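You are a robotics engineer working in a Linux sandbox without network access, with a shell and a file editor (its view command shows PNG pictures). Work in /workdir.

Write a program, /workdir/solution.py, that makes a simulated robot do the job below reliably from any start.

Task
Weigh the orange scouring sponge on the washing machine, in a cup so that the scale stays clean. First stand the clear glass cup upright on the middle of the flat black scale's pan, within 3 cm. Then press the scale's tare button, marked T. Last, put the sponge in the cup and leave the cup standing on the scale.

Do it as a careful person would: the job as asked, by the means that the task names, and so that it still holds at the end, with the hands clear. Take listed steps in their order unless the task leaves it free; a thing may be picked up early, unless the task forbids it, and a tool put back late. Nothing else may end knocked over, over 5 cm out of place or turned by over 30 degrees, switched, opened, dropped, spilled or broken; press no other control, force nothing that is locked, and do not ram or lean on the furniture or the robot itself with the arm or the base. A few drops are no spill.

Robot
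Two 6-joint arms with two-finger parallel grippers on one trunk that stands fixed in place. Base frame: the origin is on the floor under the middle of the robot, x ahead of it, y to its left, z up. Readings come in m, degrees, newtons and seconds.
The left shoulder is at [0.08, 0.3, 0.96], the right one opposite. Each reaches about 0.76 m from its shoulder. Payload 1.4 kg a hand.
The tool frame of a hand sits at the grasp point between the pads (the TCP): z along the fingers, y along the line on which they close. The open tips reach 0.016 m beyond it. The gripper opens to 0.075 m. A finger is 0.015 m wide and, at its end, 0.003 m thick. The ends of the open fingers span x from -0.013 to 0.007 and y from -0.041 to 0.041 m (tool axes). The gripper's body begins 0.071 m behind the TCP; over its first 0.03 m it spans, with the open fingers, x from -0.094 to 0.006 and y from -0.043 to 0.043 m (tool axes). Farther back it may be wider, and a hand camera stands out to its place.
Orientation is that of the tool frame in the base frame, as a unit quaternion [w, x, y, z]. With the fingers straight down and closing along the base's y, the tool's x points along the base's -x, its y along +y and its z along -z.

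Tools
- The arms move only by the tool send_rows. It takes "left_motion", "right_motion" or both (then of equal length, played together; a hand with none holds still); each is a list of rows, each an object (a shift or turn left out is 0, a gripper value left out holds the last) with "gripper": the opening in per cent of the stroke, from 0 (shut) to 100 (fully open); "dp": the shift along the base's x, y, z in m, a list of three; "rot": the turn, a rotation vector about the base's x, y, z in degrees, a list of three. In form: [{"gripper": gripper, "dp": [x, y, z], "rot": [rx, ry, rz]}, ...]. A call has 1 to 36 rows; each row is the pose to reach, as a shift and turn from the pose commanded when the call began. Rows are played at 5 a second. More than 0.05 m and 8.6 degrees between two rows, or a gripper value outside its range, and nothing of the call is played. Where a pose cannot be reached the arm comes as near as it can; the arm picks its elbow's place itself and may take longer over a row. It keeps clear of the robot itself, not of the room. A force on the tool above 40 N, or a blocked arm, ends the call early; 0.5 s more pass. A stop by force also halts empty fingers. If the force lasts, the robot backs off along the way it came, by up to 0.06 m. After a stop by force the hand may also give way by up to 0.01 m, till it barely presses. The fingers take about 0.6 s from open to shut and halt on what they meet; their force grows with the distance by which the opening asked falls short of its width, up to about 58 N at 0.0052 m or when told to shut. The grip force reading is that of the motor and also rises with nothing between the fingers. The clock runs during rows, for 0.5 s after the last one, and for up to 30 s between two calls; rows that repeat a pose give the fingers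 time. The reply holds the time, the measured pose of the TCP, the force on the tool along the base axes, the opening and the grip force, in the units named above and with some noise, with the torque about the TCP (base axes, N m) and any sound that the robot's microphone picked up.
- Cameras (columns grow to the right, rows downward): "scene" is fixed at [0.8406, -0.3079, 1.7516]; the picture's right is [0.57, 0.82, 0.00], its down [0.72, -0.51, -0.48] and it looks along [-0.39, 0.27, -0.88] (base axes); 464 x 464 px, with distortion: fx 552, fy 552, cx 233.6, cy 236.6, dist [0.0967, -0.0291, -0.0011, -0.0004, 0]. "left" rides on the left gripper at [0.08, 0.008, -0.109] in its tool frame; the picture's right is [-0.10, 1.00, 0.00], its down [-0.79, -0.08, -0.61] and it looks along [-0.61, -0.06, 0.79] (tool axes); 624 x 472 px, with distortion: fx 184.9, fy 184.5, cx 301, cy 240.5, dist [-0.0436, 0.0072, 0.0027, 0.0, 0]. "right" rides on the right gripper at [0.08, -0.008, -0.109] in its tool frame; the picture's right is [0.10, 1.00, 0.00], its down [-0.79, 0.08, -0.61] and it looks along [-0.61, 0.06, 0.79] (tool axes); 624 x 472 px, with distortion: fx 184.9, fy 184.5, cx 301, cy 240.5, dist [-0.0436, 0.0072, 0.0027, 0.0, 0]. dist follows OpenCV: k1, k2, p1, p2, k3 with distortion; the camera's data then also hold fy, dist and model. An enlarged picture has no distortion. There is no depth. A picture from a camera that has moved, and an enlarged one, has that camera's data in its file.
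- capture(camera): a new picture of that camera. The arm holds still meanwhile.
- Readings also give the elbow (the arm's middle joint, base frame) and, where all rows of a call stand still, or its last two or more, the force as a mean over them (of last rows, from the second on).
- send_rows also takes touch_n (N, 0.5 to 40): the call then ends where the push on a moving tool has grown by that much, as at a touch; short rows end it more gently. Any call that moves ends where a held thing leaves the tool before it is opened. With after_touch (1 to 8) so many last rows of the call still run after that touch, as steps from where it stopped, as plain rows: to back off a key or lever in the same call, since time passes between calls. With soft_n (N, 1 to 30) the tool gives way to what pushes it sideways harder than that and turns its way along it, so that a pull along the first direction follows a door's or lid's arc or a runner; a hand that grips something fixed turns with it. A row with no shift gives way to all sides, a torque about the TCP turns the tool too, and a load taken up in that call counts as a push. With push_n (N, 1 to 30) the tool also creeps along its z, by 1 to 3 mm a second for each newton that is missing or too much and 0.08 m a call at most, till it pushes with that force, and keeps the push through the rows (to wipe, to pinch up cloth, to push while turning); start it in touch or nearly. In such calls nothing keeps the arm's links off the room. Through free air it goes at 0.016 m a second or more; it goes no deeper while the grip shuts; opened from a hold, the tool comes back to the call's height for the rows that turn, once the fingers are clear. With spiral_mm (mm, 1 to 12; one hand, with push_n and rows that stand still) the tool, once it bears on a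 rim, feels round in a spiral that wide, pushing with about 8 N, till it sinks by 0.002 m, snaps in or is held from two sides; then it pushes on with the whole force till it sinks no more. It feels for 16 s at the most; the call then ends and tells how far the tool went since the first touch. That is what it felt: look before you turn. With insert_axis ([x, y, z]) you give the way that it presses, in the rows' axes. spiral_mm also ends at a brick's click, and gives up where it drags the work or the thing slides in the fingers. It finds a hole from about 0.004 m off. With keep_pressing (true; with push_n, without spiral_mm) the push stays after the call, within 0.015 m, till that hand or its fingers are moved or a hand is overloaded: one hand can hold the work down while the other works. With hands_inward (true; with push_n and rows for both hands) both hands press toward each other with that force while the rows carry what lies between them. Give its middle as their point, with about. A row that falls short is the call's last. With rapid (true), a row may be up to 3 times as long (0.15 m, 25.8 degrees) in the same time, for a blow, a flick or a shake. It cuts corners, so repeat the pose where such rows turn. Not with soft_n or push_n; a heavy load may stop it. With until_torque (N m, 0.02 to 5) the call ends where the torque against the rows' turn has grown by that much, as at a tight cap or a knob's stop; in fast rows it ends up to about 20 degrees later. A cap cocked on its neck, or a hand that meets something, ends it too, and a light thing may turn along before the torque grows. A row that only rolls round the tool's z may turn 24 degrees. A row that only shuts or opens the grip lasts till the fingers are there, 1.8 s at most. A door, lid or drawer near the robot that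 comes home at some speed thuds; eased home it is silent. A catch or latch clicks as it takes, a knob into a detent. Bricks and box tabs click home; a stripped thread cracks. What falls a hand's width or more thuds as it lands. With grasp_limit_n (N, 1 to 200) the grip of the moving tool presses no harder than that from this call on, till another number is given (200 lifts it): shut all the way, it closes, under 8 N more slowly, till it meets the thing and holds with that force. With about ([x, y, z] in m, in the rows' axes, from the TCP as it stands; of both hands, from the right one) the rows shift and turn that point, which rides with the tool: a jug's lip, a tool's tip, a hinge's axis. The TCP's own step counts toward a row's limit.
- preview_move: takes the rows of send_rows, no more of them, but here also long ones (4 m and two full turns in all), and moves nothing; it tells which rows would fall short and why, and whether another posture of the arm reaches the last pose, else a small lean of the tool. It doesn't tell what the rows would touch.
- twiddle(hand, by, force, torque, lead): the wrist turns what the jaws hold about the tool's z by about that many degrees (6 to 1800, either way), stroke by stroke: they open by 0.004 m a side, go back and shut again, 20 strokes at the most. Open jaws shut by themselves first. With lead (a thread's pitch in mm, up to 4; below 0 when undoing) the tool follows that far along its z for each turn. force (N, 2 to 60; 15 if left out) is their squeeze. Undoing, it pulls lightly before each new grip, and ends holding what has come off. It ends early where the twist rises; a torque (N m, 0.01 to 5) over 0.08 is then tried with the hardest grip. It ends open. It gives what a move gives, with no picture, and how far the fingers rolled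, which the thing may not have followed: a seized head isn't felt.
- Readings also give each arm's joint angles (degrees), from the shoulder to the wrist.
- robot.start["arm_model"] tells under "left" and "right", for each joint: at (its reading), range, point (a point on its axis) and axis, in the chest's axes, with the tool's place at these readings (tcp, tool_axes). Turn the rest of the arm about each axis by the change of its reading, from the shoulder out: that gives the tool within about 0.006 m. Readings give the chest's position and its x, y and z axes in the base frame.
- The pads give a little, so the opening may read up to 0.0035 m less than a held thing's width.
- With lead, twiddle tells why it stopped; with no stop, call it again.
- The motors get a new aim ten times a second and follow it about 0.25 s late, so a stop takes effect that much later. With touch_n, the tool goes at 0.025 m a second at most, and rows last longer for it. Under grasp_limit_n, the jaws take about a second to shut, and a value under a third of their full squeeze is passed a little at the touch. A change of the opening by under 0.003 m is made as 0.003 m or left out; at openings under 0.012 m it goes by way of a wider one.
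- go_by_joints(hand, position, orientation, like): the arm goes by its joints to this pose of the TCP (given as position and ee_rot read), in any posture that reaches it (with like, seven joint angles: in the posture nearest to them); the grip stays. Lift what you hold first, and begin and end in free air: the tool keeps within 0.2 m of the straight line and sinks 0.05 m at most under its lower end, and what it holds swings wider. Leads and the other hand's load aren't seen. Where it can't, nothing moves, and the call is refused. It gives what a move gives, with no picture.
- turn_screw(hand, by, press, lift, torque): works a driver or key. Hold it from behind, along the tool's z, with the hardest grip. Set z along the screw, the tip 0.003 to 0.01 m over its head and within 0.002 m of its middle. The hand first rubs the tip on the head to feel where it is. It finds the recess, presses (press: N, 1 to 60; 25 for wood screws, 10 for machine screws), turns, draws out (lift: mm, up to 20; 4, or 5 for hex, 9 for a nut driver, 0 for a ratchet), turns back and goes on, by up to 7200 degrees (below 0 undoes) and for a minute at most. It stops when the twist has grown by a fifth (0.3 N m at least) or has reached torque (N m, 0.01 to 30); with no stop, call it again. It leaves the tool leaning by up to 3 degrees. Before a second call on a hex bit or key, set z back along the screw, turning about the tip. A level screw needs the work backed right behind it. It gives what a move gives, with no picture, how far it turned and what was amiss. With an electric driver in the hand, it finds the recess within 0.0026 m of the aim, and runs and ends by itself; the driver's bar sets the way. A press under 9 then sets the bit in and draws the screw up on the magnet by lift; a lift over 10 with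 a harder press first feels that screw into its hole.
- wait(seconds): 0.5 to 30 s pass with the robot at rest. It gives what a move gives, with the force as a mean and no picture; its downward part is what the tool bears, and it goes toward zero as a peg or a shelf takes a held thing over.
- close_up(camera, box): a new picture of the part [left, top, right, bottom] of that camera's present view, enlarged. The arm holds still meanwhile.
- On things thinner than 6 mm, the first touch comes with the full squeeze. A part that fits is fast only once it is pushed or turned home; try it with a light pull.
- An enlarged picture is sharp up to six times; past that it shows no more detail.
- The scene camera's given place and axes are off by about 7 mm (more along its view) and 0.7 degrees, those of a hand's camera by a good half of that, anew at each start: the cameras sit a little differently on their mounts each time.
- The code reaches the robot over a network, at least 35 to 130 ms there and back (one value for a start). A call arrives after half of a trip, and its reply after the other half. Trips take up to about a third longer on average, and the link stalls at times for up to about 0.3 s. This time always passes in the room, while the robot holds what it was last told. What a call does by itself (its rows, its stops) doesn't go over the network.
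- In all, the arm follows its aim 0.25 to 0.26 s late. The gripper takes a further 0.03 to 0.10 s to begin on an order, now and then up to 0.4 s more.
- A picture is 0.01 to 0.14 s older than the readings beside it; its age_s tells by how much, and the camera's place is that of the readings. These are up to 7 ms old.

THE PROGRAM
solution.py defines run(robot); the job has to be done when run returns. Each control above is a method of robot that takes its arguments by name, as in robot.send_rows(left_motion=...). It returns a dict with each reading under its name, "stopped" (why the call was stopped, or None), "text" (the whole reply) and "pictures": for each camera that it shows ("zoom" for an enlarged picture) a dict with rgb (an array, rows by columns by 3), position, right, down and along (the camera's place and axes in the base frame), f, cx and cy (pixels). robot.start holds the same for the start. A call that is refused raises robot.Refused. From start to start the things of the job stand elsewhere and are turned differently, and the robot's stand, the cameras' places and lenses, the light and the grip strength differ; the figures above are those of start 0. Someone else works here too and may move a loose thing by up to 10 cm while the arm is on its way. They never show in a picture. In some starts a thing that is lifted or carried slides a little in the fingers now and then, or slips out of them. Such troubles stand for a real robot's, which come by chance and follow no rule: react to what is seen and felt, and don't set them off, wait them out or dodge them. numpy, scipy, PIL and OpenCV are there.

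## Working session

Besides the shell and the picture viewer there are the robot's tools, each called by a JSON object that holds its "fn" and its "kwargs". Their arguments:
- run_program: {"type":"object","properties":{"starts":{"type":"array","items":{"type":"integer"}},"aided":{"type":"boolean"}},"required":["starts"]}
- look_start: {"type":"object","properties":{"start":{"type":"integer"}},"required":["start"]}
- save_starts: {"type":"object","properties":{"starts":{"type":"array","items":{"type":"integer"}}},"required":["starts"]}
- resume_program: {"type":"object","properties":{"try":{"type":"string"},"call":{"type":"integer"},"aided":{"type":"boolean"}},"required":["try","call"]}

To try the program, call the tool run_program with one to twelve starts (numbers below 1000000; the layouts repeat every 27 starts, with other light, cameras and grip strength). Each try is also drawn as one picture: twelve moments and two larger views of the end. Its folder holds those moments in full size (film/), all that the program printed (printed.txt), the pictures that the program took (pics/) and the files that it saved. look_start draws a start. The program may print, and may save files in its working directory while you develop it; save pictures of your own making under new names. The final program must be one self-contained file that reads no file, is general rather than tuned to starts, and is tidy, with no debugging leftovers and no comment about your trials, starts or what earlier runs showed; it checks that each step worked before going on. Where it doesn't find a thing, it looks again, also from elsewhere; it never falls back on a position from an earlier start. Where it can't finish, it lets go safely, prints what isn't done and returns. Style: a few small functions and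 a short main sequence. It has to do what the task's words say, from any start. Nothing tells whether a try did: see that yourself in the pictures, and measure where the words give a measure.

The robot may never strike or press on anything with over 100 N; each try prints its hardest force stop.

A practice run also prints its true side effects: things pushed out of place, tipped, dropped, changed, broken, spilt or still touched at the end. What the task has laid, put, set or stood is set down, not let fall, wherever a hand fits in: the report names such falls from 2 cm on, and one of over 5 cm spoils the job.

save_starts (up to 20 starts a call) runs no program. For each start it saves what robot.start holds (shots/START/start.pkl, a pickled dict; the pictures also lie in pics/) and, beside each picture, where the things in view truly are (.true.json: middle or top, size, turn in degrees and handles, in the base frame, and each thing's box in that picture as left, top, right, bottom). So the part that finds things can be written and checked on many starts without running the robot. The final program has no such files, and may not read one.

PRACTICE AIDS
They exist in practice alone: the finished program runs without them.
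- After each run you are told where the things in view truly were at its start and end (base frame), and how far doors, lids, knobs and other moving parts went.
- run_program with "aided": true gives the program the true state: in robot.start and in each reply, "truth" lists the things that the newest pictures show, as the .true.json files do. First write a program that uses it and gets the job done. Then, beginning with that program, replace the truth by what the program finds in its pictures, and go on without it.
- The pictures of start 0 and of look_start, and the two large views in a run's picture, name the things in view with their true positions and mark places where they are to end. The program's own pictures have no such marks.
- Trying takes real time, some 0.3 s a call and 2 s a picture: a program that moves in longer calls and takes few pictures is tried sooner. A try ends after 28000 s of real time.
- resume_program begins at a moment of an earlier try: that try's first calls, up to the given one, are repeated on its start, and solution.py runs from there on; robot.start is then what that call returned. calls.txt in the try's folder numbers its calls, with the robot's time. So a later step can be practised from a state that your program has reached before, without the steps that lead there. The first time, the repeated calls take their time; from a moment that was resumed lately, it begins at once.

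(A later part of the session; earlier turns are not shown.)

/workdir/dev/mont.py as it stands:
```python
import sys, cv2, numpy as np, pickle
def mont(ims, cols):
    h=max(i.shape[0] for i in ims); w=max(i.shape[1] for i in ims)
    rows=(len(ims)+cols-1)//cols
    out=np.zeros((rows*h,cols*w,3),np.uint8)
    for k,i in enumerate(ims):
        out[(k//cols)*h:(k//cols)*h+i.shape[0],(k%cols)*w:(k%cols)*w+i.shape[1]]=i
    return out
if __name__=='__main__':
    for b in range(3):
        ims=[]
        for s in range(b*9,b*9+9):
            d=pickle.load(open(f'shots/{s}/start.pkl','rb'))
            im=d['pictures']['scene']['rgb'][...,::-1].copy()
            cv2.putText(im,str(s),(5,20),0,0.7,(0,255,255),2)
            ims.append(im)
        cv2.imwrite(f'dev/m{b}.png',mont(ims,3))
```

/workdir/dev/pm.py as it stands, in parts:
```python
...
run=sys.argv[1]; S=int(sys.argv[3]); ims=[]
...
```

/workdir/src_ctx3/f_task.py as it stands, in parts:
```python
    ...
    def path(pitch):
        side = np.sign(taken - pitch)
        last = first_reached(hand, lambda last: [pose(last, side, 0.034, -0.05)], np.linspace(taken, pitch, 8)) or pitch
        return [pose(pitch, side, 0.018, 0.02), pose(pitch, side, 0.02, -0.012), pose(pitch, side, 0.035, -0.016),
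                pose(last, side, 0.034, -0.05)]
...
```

View /workdir/runs/073_start334/film.png

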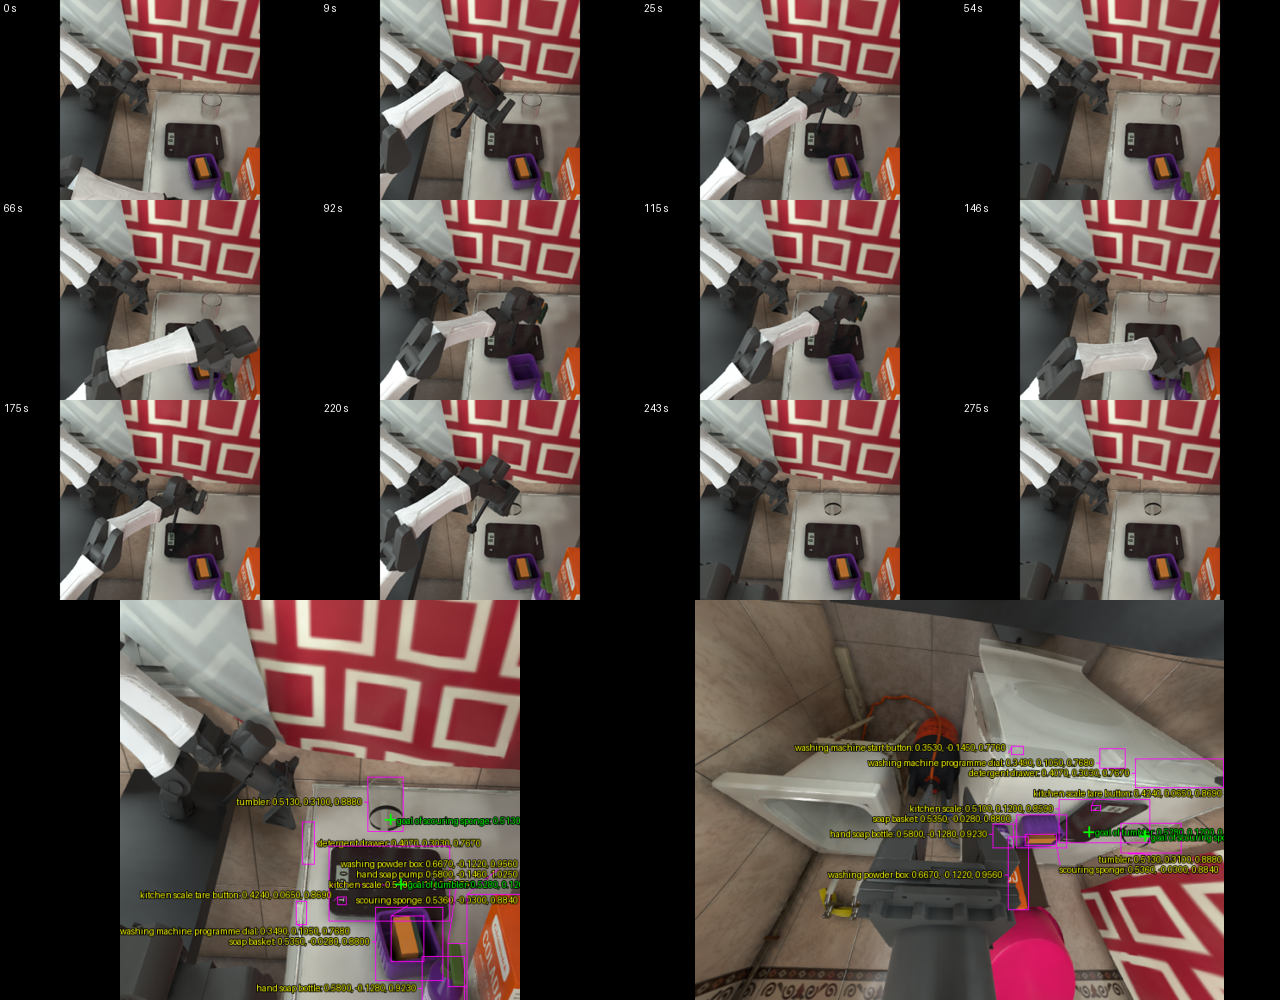

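```bash
cd /workdir && sed -n 120,204p runs/073_start334/calls.txt | tr '\n' ';' ; echo; ls runs/073_start334/pics | grep png | tr '\n' ' '; echo; ls runs/073_start334/film; cat dev/pm.py
```

```text
120 193.5 s send_rows;121 193.5 s capture;122 193.7 s close_up;123 197.5 s send_rows;124 199.9 s send_rows;125 201.4 s send_rows;126 201.5 s close_up;127 202.1 s close_up;128 204.8 s send_rows;129 206.9 s send_rows;130 209.1 s send_rows;131 212.3 s send_rows;132 212.4 s capture;133 212.5 s close_up;134 214.1 s send_rows;135 216.1 s send_rows;136 218.7 s send_rows;137 218.8 s capture;138 218.9 s close_up;139 219.2 s close_up;140 219.6 s close_up;141 219.8 s close_up;142 220.1 s close_up;143 220.4 s close_up;144 220.8 s close_up;145 221.1 s close_up;146 221.4 s close_up;147 222.5 s close_up;148 222.7 s close_up;149 222.9 s close_up;150 228.1 s send_rows;151 228.2 s capture;152 228.2 s close_up;153 229.8 s close_up;154 230.0 s close_up;155 230.3 s close_up;156 230.6 s close_up;157 230.8 s close_up;158 231.1 s close_up;159 235.6 s send_rows;160 235.8 s capture;161 235.9 s close_up;162 237.3 s close_up;163 237.6 s close_up;164 237.9 s close_up;165 238.2 s close_up;166 238.4 s close_up;167 238.7 s close_up;168 243.3 s send_rows;169 243.4 s capture;170 243.5 s close_up;171 245.1 s close_up;172 245.3 s close_up;173 245.6 s close_up;174 245.9 s close_up;175 246.1 s close_up;176 246.4 s close_up;177 251.6 s send_rows;178 251.7 s capture;179 251.8 s close_up;180 253.2 s close_up;181 253.6 s close_up;182 253.9 s close_up;183 254.2 s close_up;184 254.5 s close_up;185 254.8 s close_up;186 260.0 s send_rows;187 260.1 s capture;188 260.2 s close_up;189 262.0 s close_up;190 262.2 s close_up;191 262.5 s close_up;192 262.8 s close_up;193 263.0 s close_up;194 263.3 s close_up;195 267.6 s send_rows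;196 267.7 s capture;197 267.9 s close_up;198 269.2 s close_up;199 269.5 s close_up;200 269.8 s close_up;201 270.1 s close_up;202 270.4 s close_up;203 270.7 s close_up;204 274.9 s send_rows;
000_left.png 000_right.png 000_scene.png 002_scene.png 003_scene.png 006_zoom.png 007_right.png 008_scene.png 009_zoom.png 010_zoom.png 012_right.png 013_zoom.png 018_zoom.png 020_zoom.png 026_zoom.png 027_zoom.png 029_zoom.png 030_zoom.png 036_zoom.png 037_zoom.png 047_right.png 048_zoom.png 051_scene.png 052_zoom.png 055_zoom.png 061_zoom.png 077_zoom.png 089_zoom.png 102_zoom.png 112_right.png 113_zoom.png 117_zoom.png 118_zoom.png 120_zoom.png 121_zoom.png 124_zoom.png 125_zoom.png 128_zoom.png 129_zoom.png 146_right.png 147_zoom.png 152_zoom.png 153_zoom.png 159_right.png 160_zoom.png 164_right.png 165_zoom.png 166_zoom.png 167_zoom.png 168_zoom.png 169_zoom.png 170_zoom.png 172_zoom.png 173_zoom.png 174_zoom.png 175_zoom.png 176_zoom.png 177_zoom.png 179_scene.png 180_zoom.png 181_zoom.png 182_zoom.png 183_zoom.png 184_zoom.png 185_zoom.png 186_zoom.png 188_right.png 189_zoom.png 190_zoom.png 191_zoom.png 192_zoom.png 193_zoom.png 194_zoom.png 195_zoom.png 198_scene.png 199_zoom.png 200_zoom.png 201_zoom.png 202_zoom.png 203_zoom.png 204_zoom.png 205_zoom.png 207_right.png 208_zoom.png 209_zoom.png 210_zoom.png 211_zoom.png 212_zoom.png 213_zoom.png 214_zoom.png 217_scene.png 218_zoom.png 219_zoom.png 220_zoom.png 221_zoom.png 222_zoom.png 223_zoom.png 224_zoom.png 226_right.png 227_zoom.png 228_zoom.png 229_zoom.png 230_zoom.png 231_zoom.png 232_zoom.png 233_zoom.png 
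00_0s.png
01_9s.png
02_25s.png
03_54s.png
04_66s.png
05_92s.png
06_115s.png
07_146s.png
08_175s.png
09_220s.png
10_243s.png
11_275s.png
import sys,cv2,numpy as np,glob,os
sys.path.insert(0,'/workdir/dev')
from mont import mont
# usage: pm.py RUN cols size idx,idx,...
run=sys.argv[1]; S=int(sys.argv[3]); ims=[]
for i in sys.argv[4].split(','):
    for f in sorted(glob.glob(f'runs/{run}/pics/{int(i):03d}_*.png')):
        im=cv2.imread(f); im=(255*(im/255.)**0.75).astype(np.uint8)
        h,w=im.shape[:2]
        im=cv2.resize(im,(S,int(S*0.76)),interpolation=cv2.INTER_AREA) if h!=w else np.pad(cv2.resize(im,(int(S*0.76),)*2),((0,0),(0,S-int(S*0.76)),(0,0)))
        cv2.putText(im,os.path.basename(f)[:-4],(4,16),0,0.5,(0,255,255),1); ims.append(im)
cv2.imwrite('dev/m.png',mont(ims,int(sys.argv[2])))
```

```bash
cd /workdir
python3 dev/pm.py 073_start334 3 520 112,129,146,147,152,153,159,160,164
```

```text
(no output)
```

View /workdir/dev/m.png

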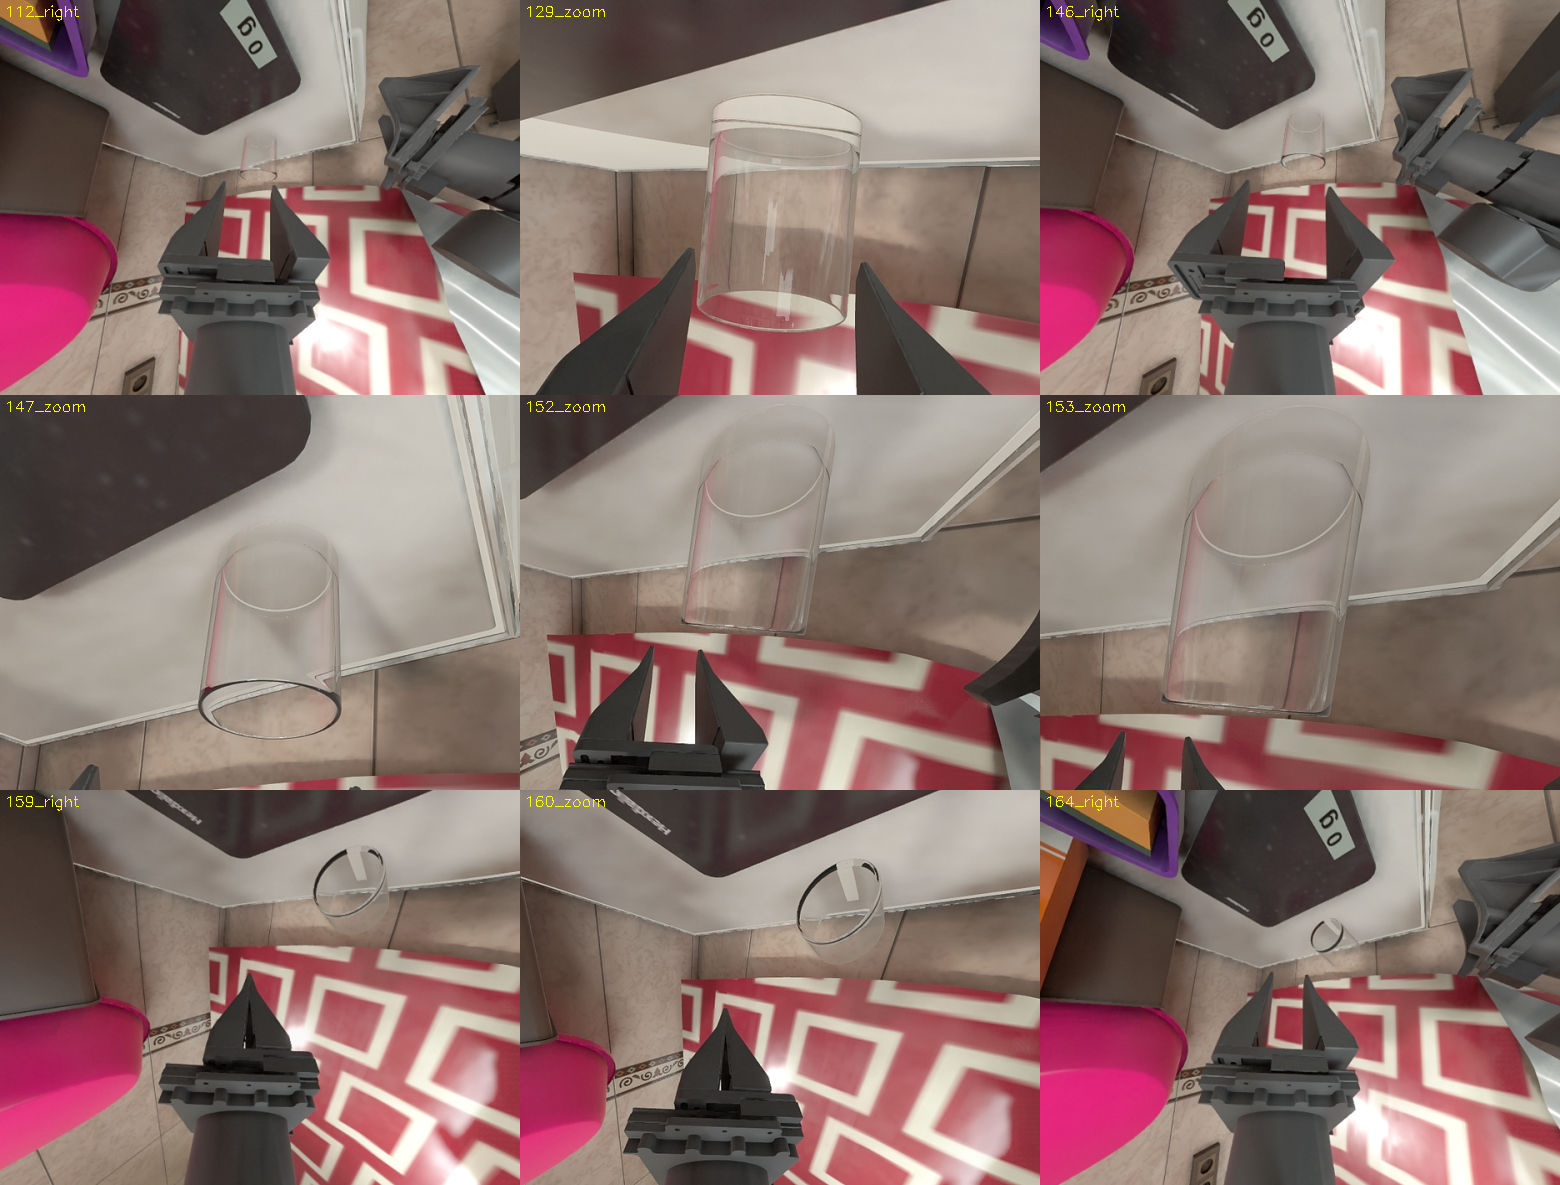

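```bash
cd /workdir && ls runs/073_start325/pics | grep -E "(left|right|scene).png" | tr '\n' ' '; python3 - <<'E'
import glob,os,subprocess
fs=sorted(f for f in glob.glob('runs/073_start325/pics/*_left.png'))
idx=[os.path.basename(f)[:3] for f in fs][-9:]
print(idx)
subprocess.run(['python3','dev/pm.py','073_start325','3','520',','.join(idx)])
E
```

```text
000_left.png 000_right.png 000_scene.png 004_scene.png 005_scene.png 008_left.png 009_scene.png 016_left.png 032_left.png 042_left.png 058_left.png 067_left.png 073_left.png 082_left.png 087_scene.png 121_left.png 140_left.png 161_left.png ['032', '042', '058', '067', '073', '082', '121', '140', '161']
```

View /workdir/dev/m.png

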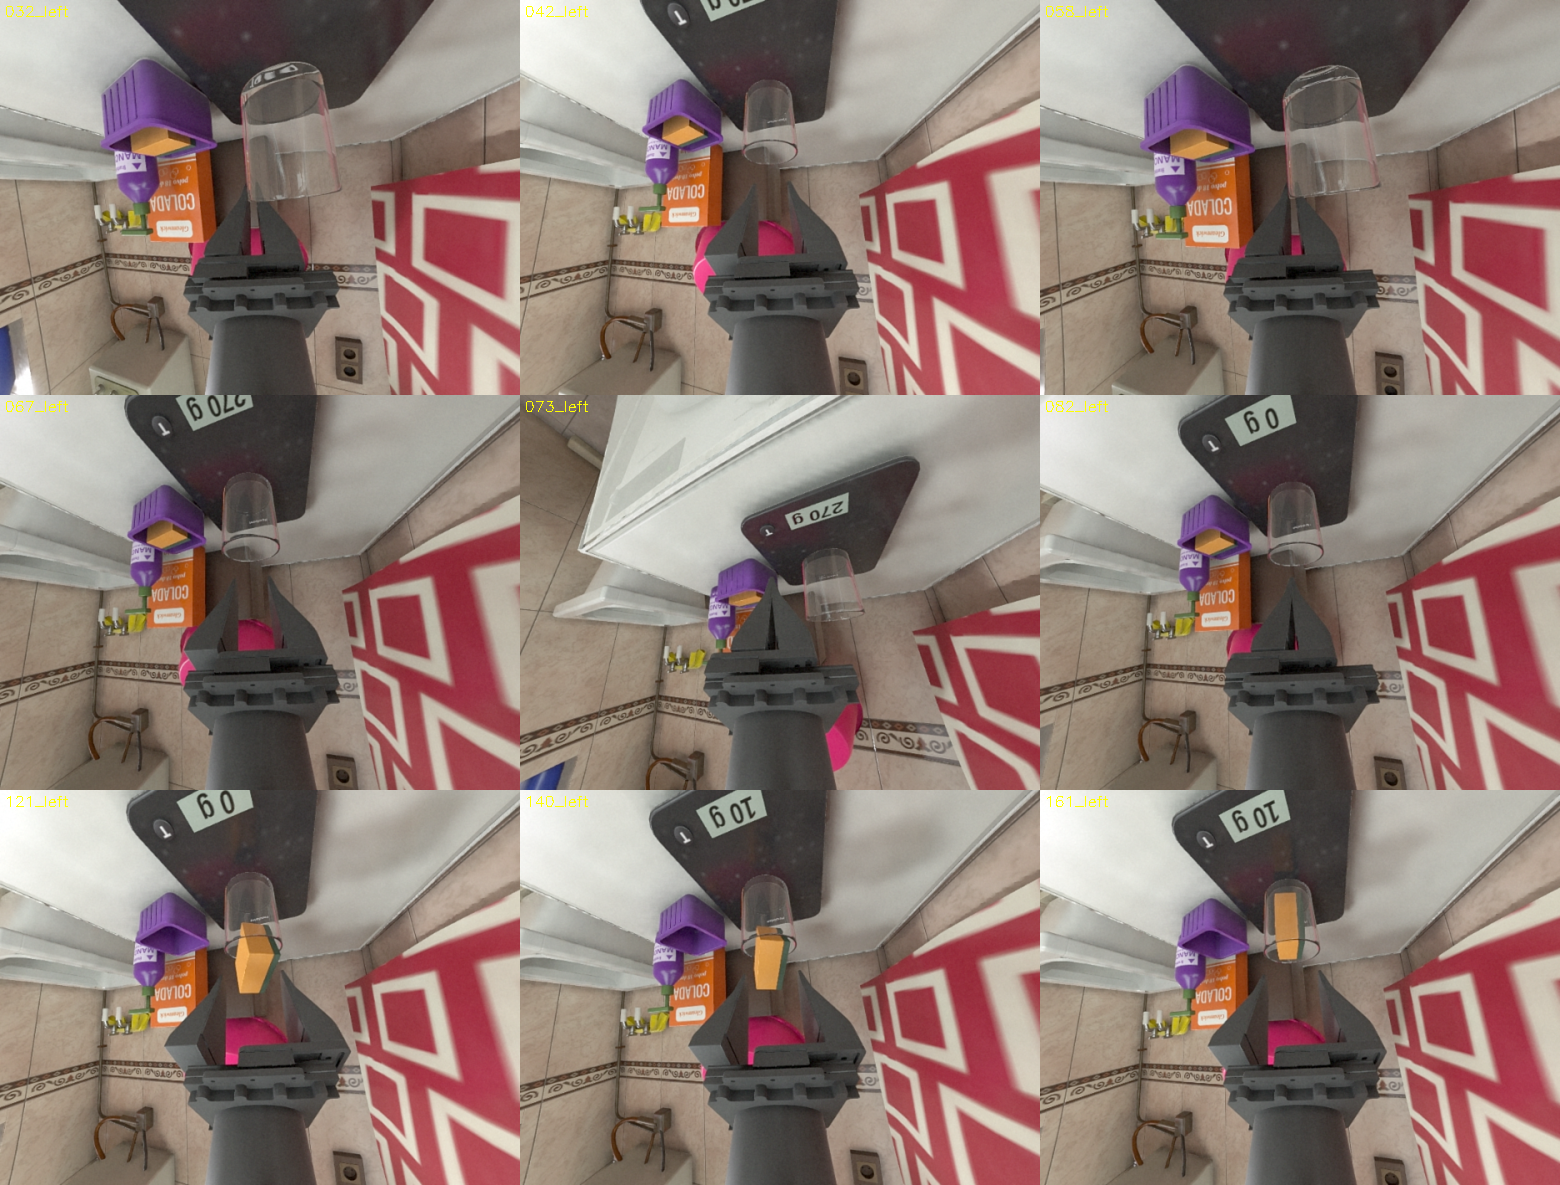

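```bash
cd /workdir && python3 - <<'E'
import glob,os,sys,cv2,numpy as np
sys.path.insert(0,'dev')
from mont import mont
def load(f,tag,S):
    im=cv2.imread(f); im=(255*(im/255.)**0.75).astype(np.uint8)
    im=cv2.resize(im,(S,int(S*.76)),interpolation=cv2.INTER_AREA)
    cv2.putText(im,tag,(4,int(S*.76)-8),0,0.6,(0,255,255),2); return im
def hand(s):
    return [f for f in sorted(glob.glob(f'runs/073_start{s}/pics/*.png')) if f.endswith(('left.png','right.png')) and not os.path.basename(f).startswith('000')]
cv2.imwrite('dev/m1.png',mont([load(hand(s)[-1],str(s),400) for s in range(324,336)],4))
for s in range(324,336): print(s,[os.path.basename(f)[:3] for f in hand(s)])
ims=[]
for s in (324,333):
    ims+=[load(f,f'{s}/{os.path.basename(f)[:3]}',320) for f in hand(s)]
cv2.imwrite('dev/m2.png',mont(ims,6))
ims=[]
for s in (328,329,330):
    ims+=[load(f,f'{s}/{os.path.basename(f)[:3]}',320) for f in hand(s)]
cv2.imwrite('dev/m3.png',mont(ims,6))
E
```

```text
324 ['007', '012', '028', '062', '097', '131', '147', '156', '161', '168', '200', '216']
325 ['008', '016', '032', '042', '058', '067', '073', '082', '121', '140', '161']
326 ['008', '013', '026', '036', '042', '051', '089', '107']
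327 ['008', '014', '027', '037', '043', '053', '089', '108']
328 ['008', '027', '039', '049', '055', '066', '101', '118']
329 ['007', '012', '047', '061', '071', '077', '085', '123', '141']
330 ['019', '037', '049', '059', '065', '073', '110', '128']
331 ['008', '013', '027', '036', '042', '052', '088', '106']
332 ['008', '013', '028', '038', '044', '052', '093', '112']
333 ['007', '012', '052', '076', '093', '103', '120', '130', '135', '145', '177', '197']
334 ['007', '012', '047', '112', '146', '159', '164', '188', '207', '226']
335 ['008', '014', '028', '038', '044', '055', '089', '109']
```

View /workdir/dev/m1.png

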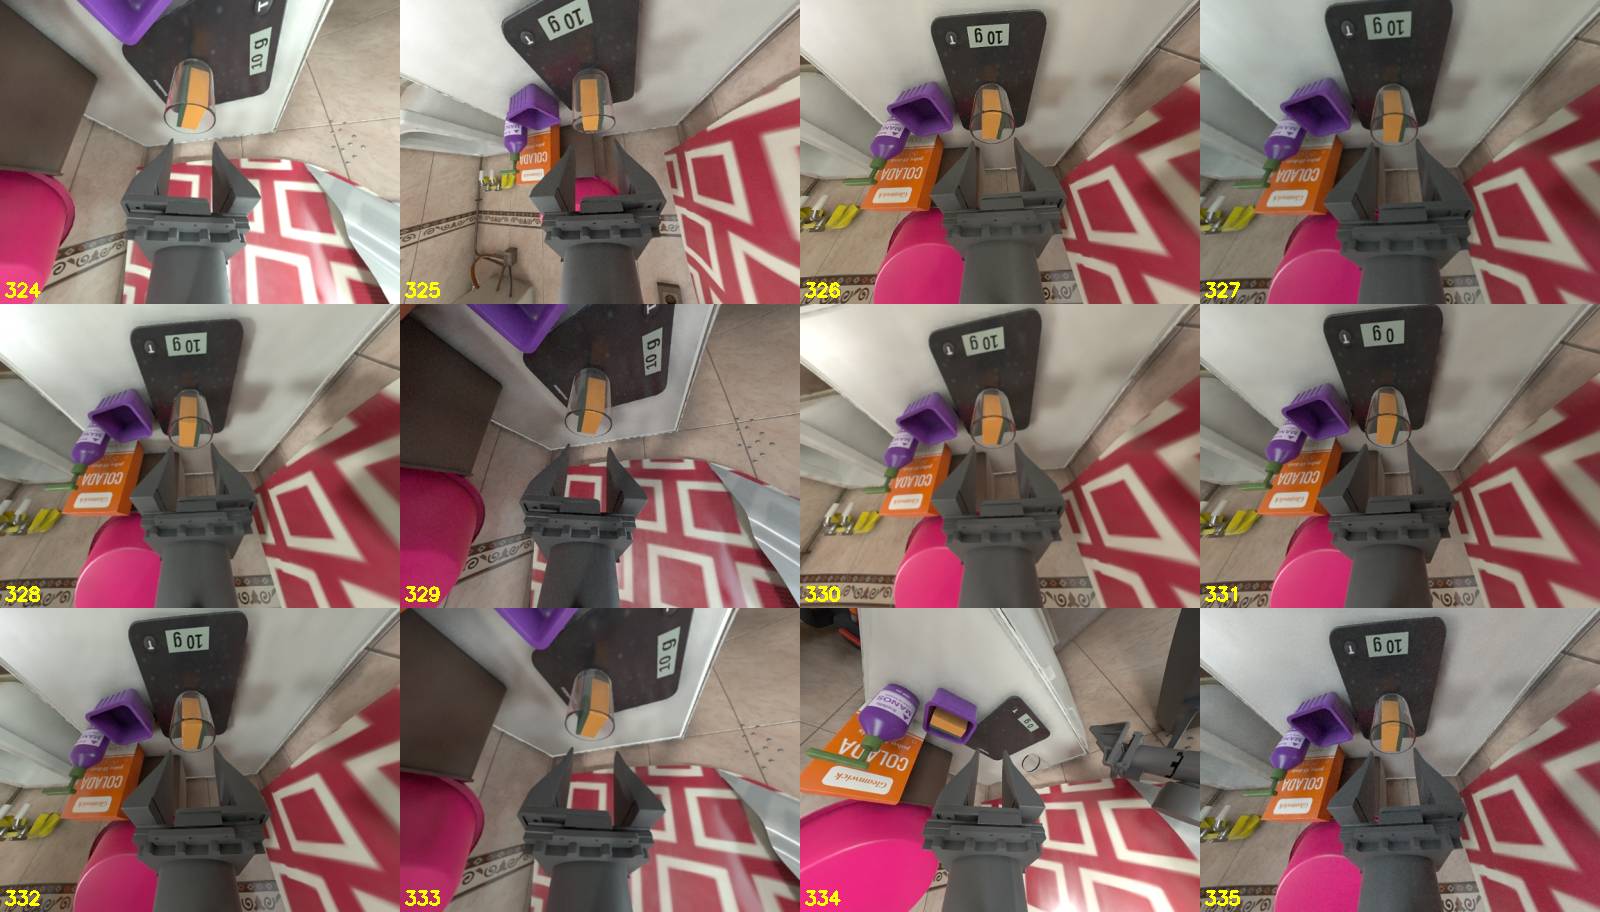

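View /workdir/dev/m2.png

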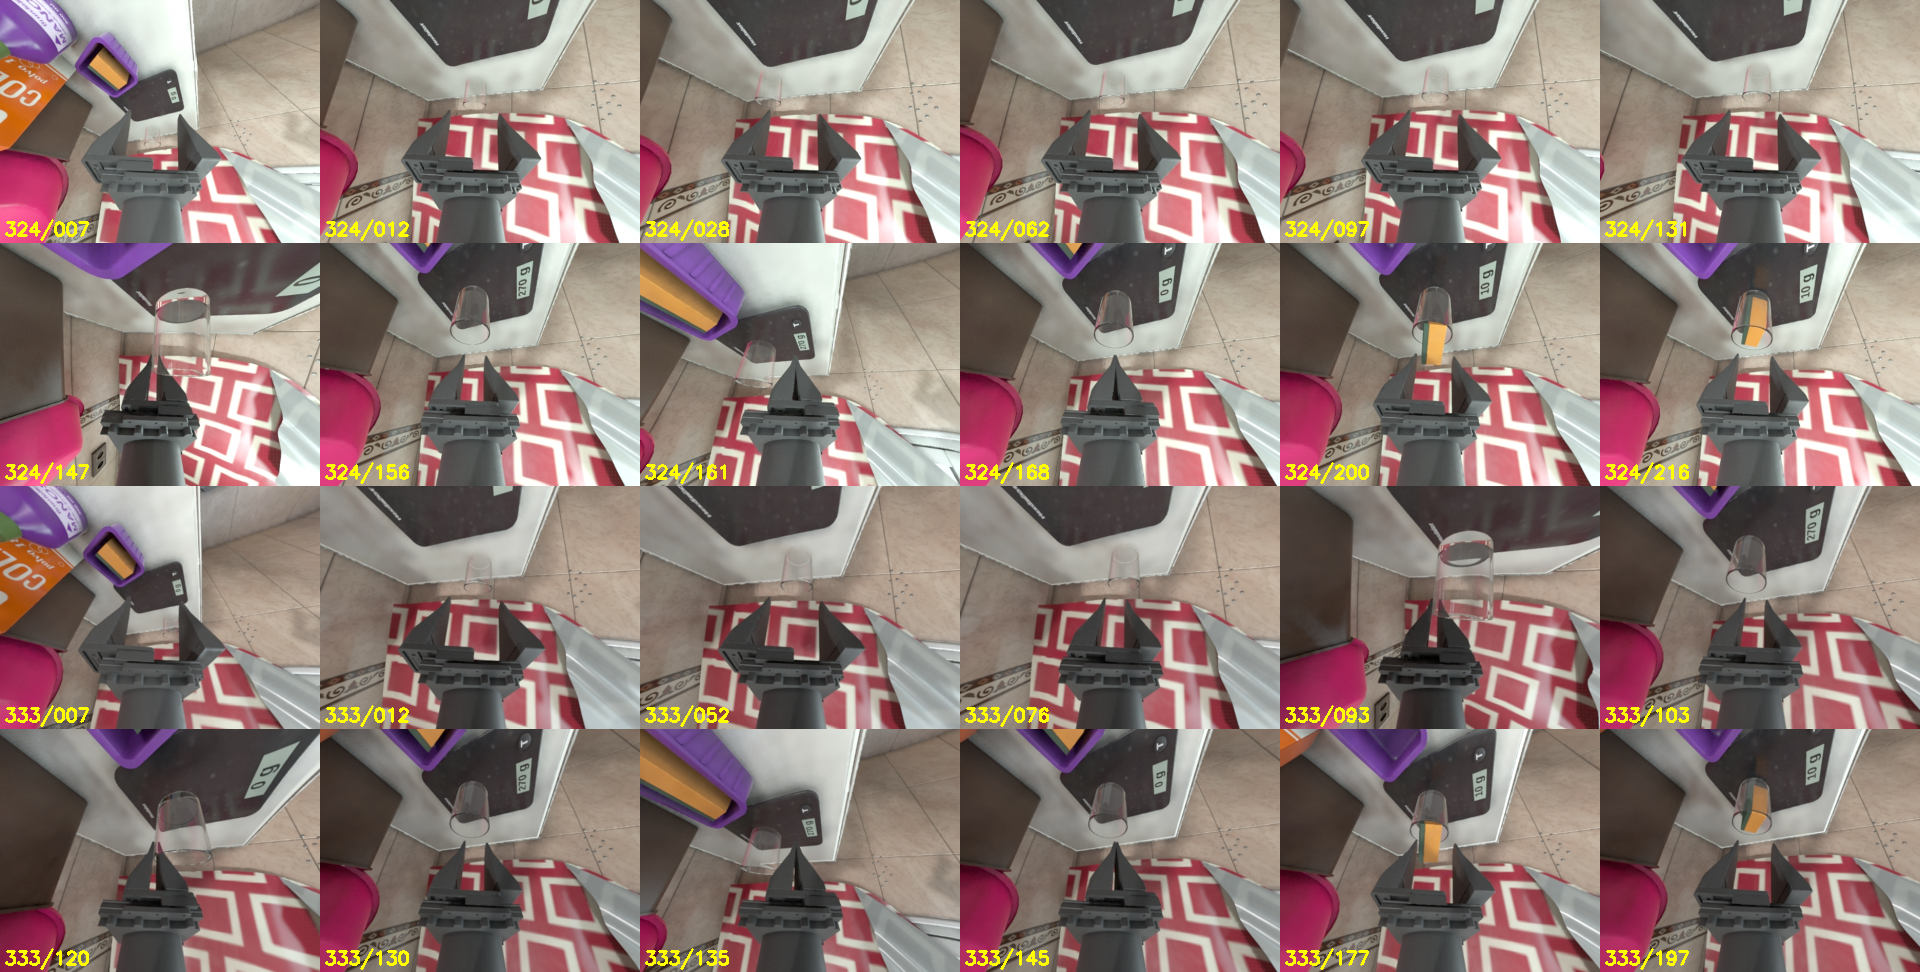

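View /workdir/dev/m3.png

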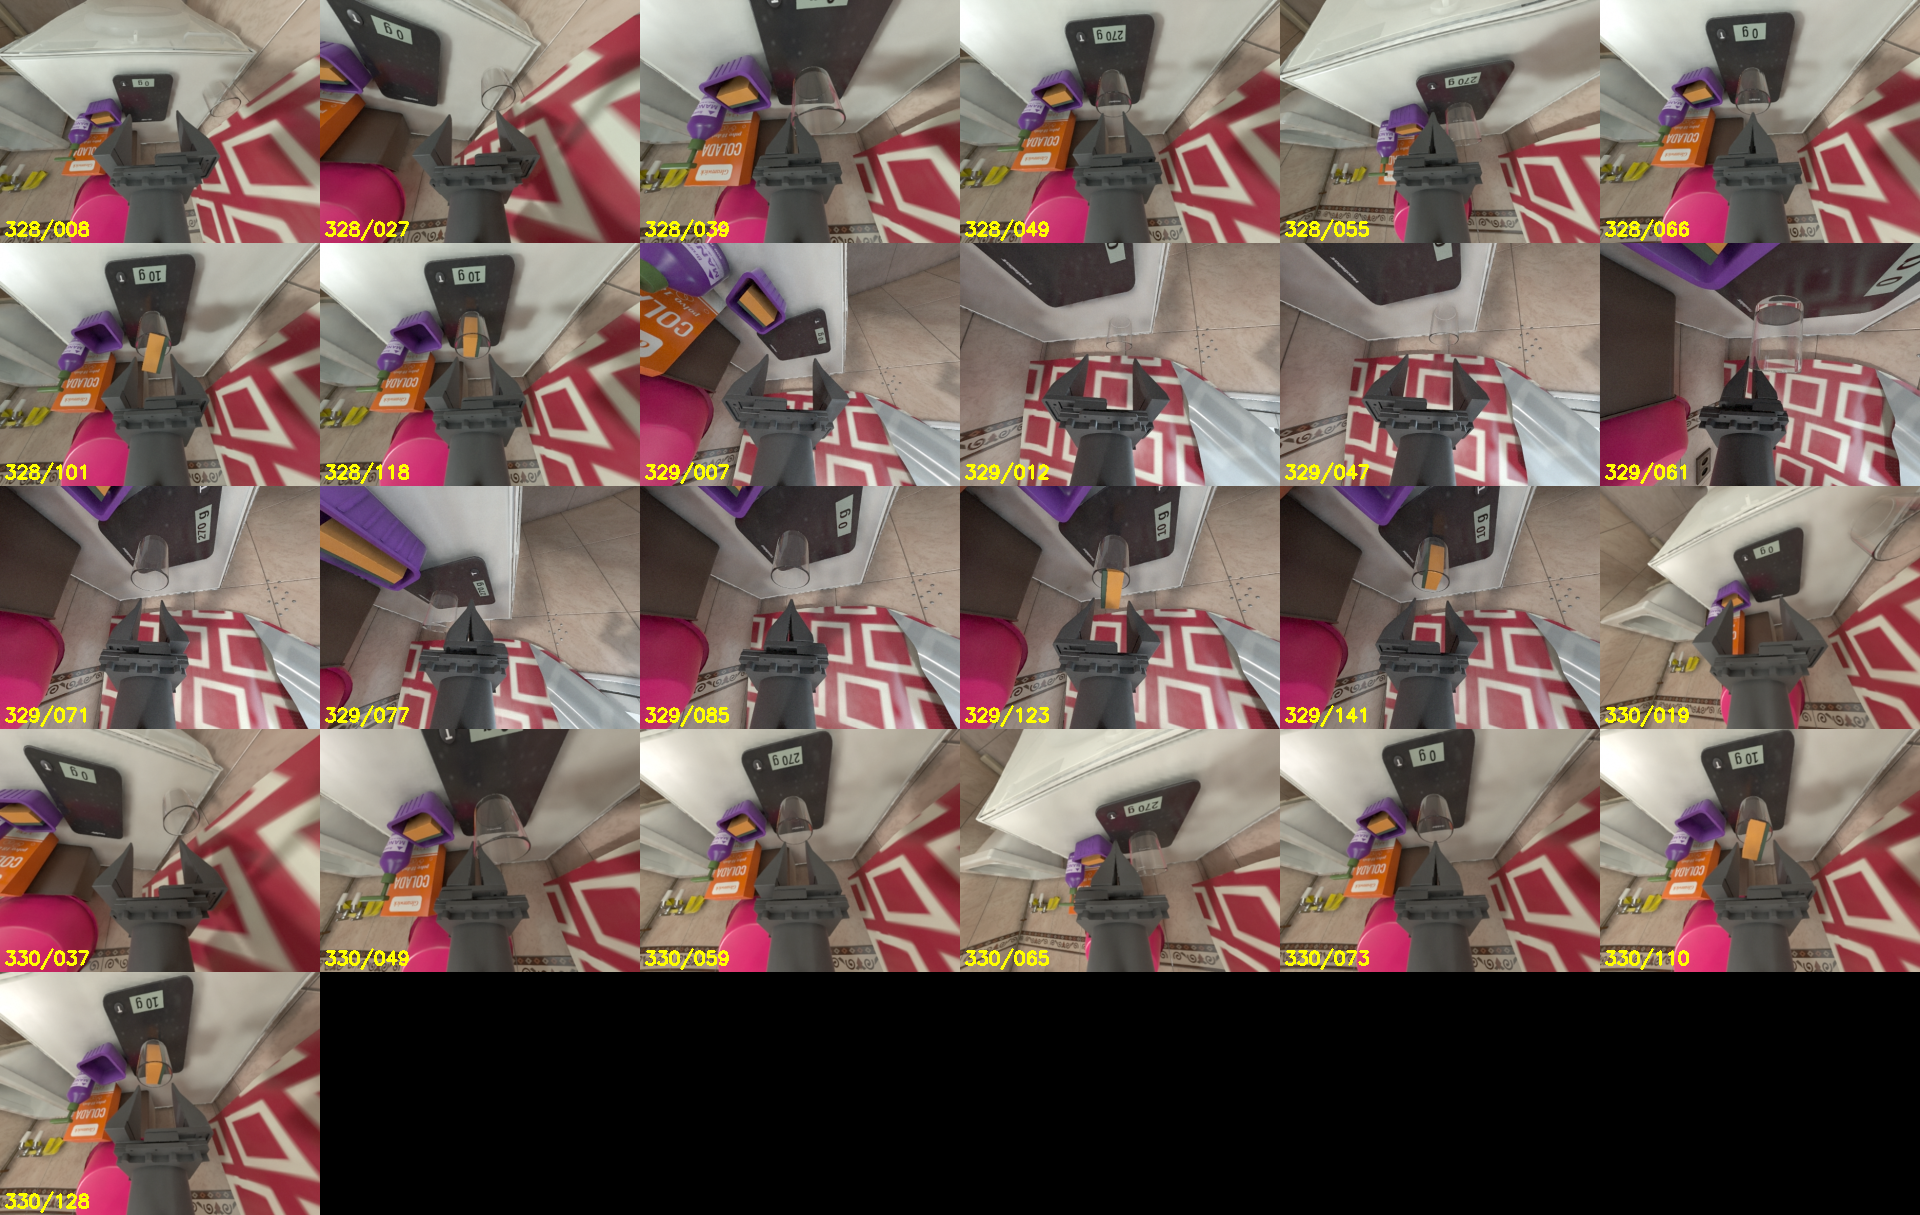

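```bash
cd /workdir && ls runs/073_start331/film && python3 - <<'E'
import glob,os,sys,cv2,numpy as np
sys.path.insert(0,'dev')
from mont import mont
def load(f,tag,S):
    im=cv2.imread(f); im=(255*(im/255.)**0.75).astype(np.uint8)
    h,w=im.shape[:2]
    im=cv2.resize(im,(S,int(S*.76)),interpolation=cv2.INTER_AREA) if h!=w else np.pad(cv2.resize(im,(int(S*.76),)*2),((0,0),(0,S-int(S*.76)),(0,0)))
    cv2.putText(im,tag,(4,int(S*.76)-8),0,0.6,(0,255,255),2); return im
ims=[load(f'runs/073_start331/pics/{i}_left.png','331/'+i,480) for i in ('036','042','052','088','106')]
f=sorted(glob.glob('runs/073_start331/film/*.png'))[-1]
im=cv2.imread(f); print(im.shape)
cv2.imwrite('dev/end331.png',cv2.resize(im,None,fx=2,fy=2,interpolation=cv2.INTER_CUBIC))
ims.append(load(f,'331 end',480))
cv2.imwrite('dev/m1.png',mont(ims,3))
E
tail -12 runs/073_start331/calls.txt; sed -n 40,100p runs/073_start333/calls.txt | tr '\n' ';'
```

```text
00_0s.png
01_5s.png
02_8s.png
03_30s.png
04_43s.png
05_57s.png
06_65s.png
07_76s.png
08_89s.png
09_109s.png
10_123s.png
11_139s.png
(400, 640, 3)
80 118.2 s send_rows
81 120.5 s send_rows
82 123.3 s send_rows
83 126.2 s send_rows
84 127.6 s send_rows
85 129.7 s send_rows
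86 133.8 s send_rows
87 133.9 s capture
88 133.9 s close_up
89 134.2 s close_up
90 137.4 s send_rows
91 138.8 s send_rows
40 50.4 s send_rows;41 51.8 s send_rows;42 53.6 s send_rows;43 55.4 s send_rows;44 55.5 s capture;45 55.6 s close_up;46 59.4 s send_rows;47 61.6 s send_rows;48 63.0 s send_rows;49 63.0 s close_up;50 63.8 s close_up;51 66.2 s send_rows;52 68.5 s send_rows;53 70.5 s send_rows;54 72.1 s send_rows;55 73.9 s send_rows;56 75.3 s send_rows;57 77.3 s send_rows;58 78.9 s send_rows;59 80.3 s send_rows;60 81.7 s send_rows;61 83.9 s send_rows;62 85.9 s send_rows;63 85.9 s capture;64 86.0 s close_up;65 87.7 s send_rows;66 89.7 s send_rows;67 91.0 s send_rows;68 92.4 s send_rows;69 93.8 s send_rows;70 93.9 s close_up;71 94.7 s close_up;72 97.3 s send_rows;73 99.7 s send_rows;74 101.8 s send_rows;75 103.5 s send_rows;76 107.7 s send_rows;77 107.8 s capture;78 108.1 s close_up;79 110.3 s send_rows;80 112.1 s send_rows;81 113.7 s send_rows;82 115.1 s send_rows;83 117.1 s send_rows;84 119.5 s send_rows;85 119.6 s capture;86 119.7 s close_up;87 120.0 s close_up;88 120.3 s close_up;89 121.8 s send_rows;90 123.6 s send_rows;91 125.0 s send_rows;92 126.4 s send_rows;93 127.8 s send_rows;94 127.8 s close_up;95 128.7 s close_up;96 131.1 s send_rows;97 133.4 s send_rows;98 135.0 s send_rows;99 136.6 s send_rows;100 136.7 s capture;
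```

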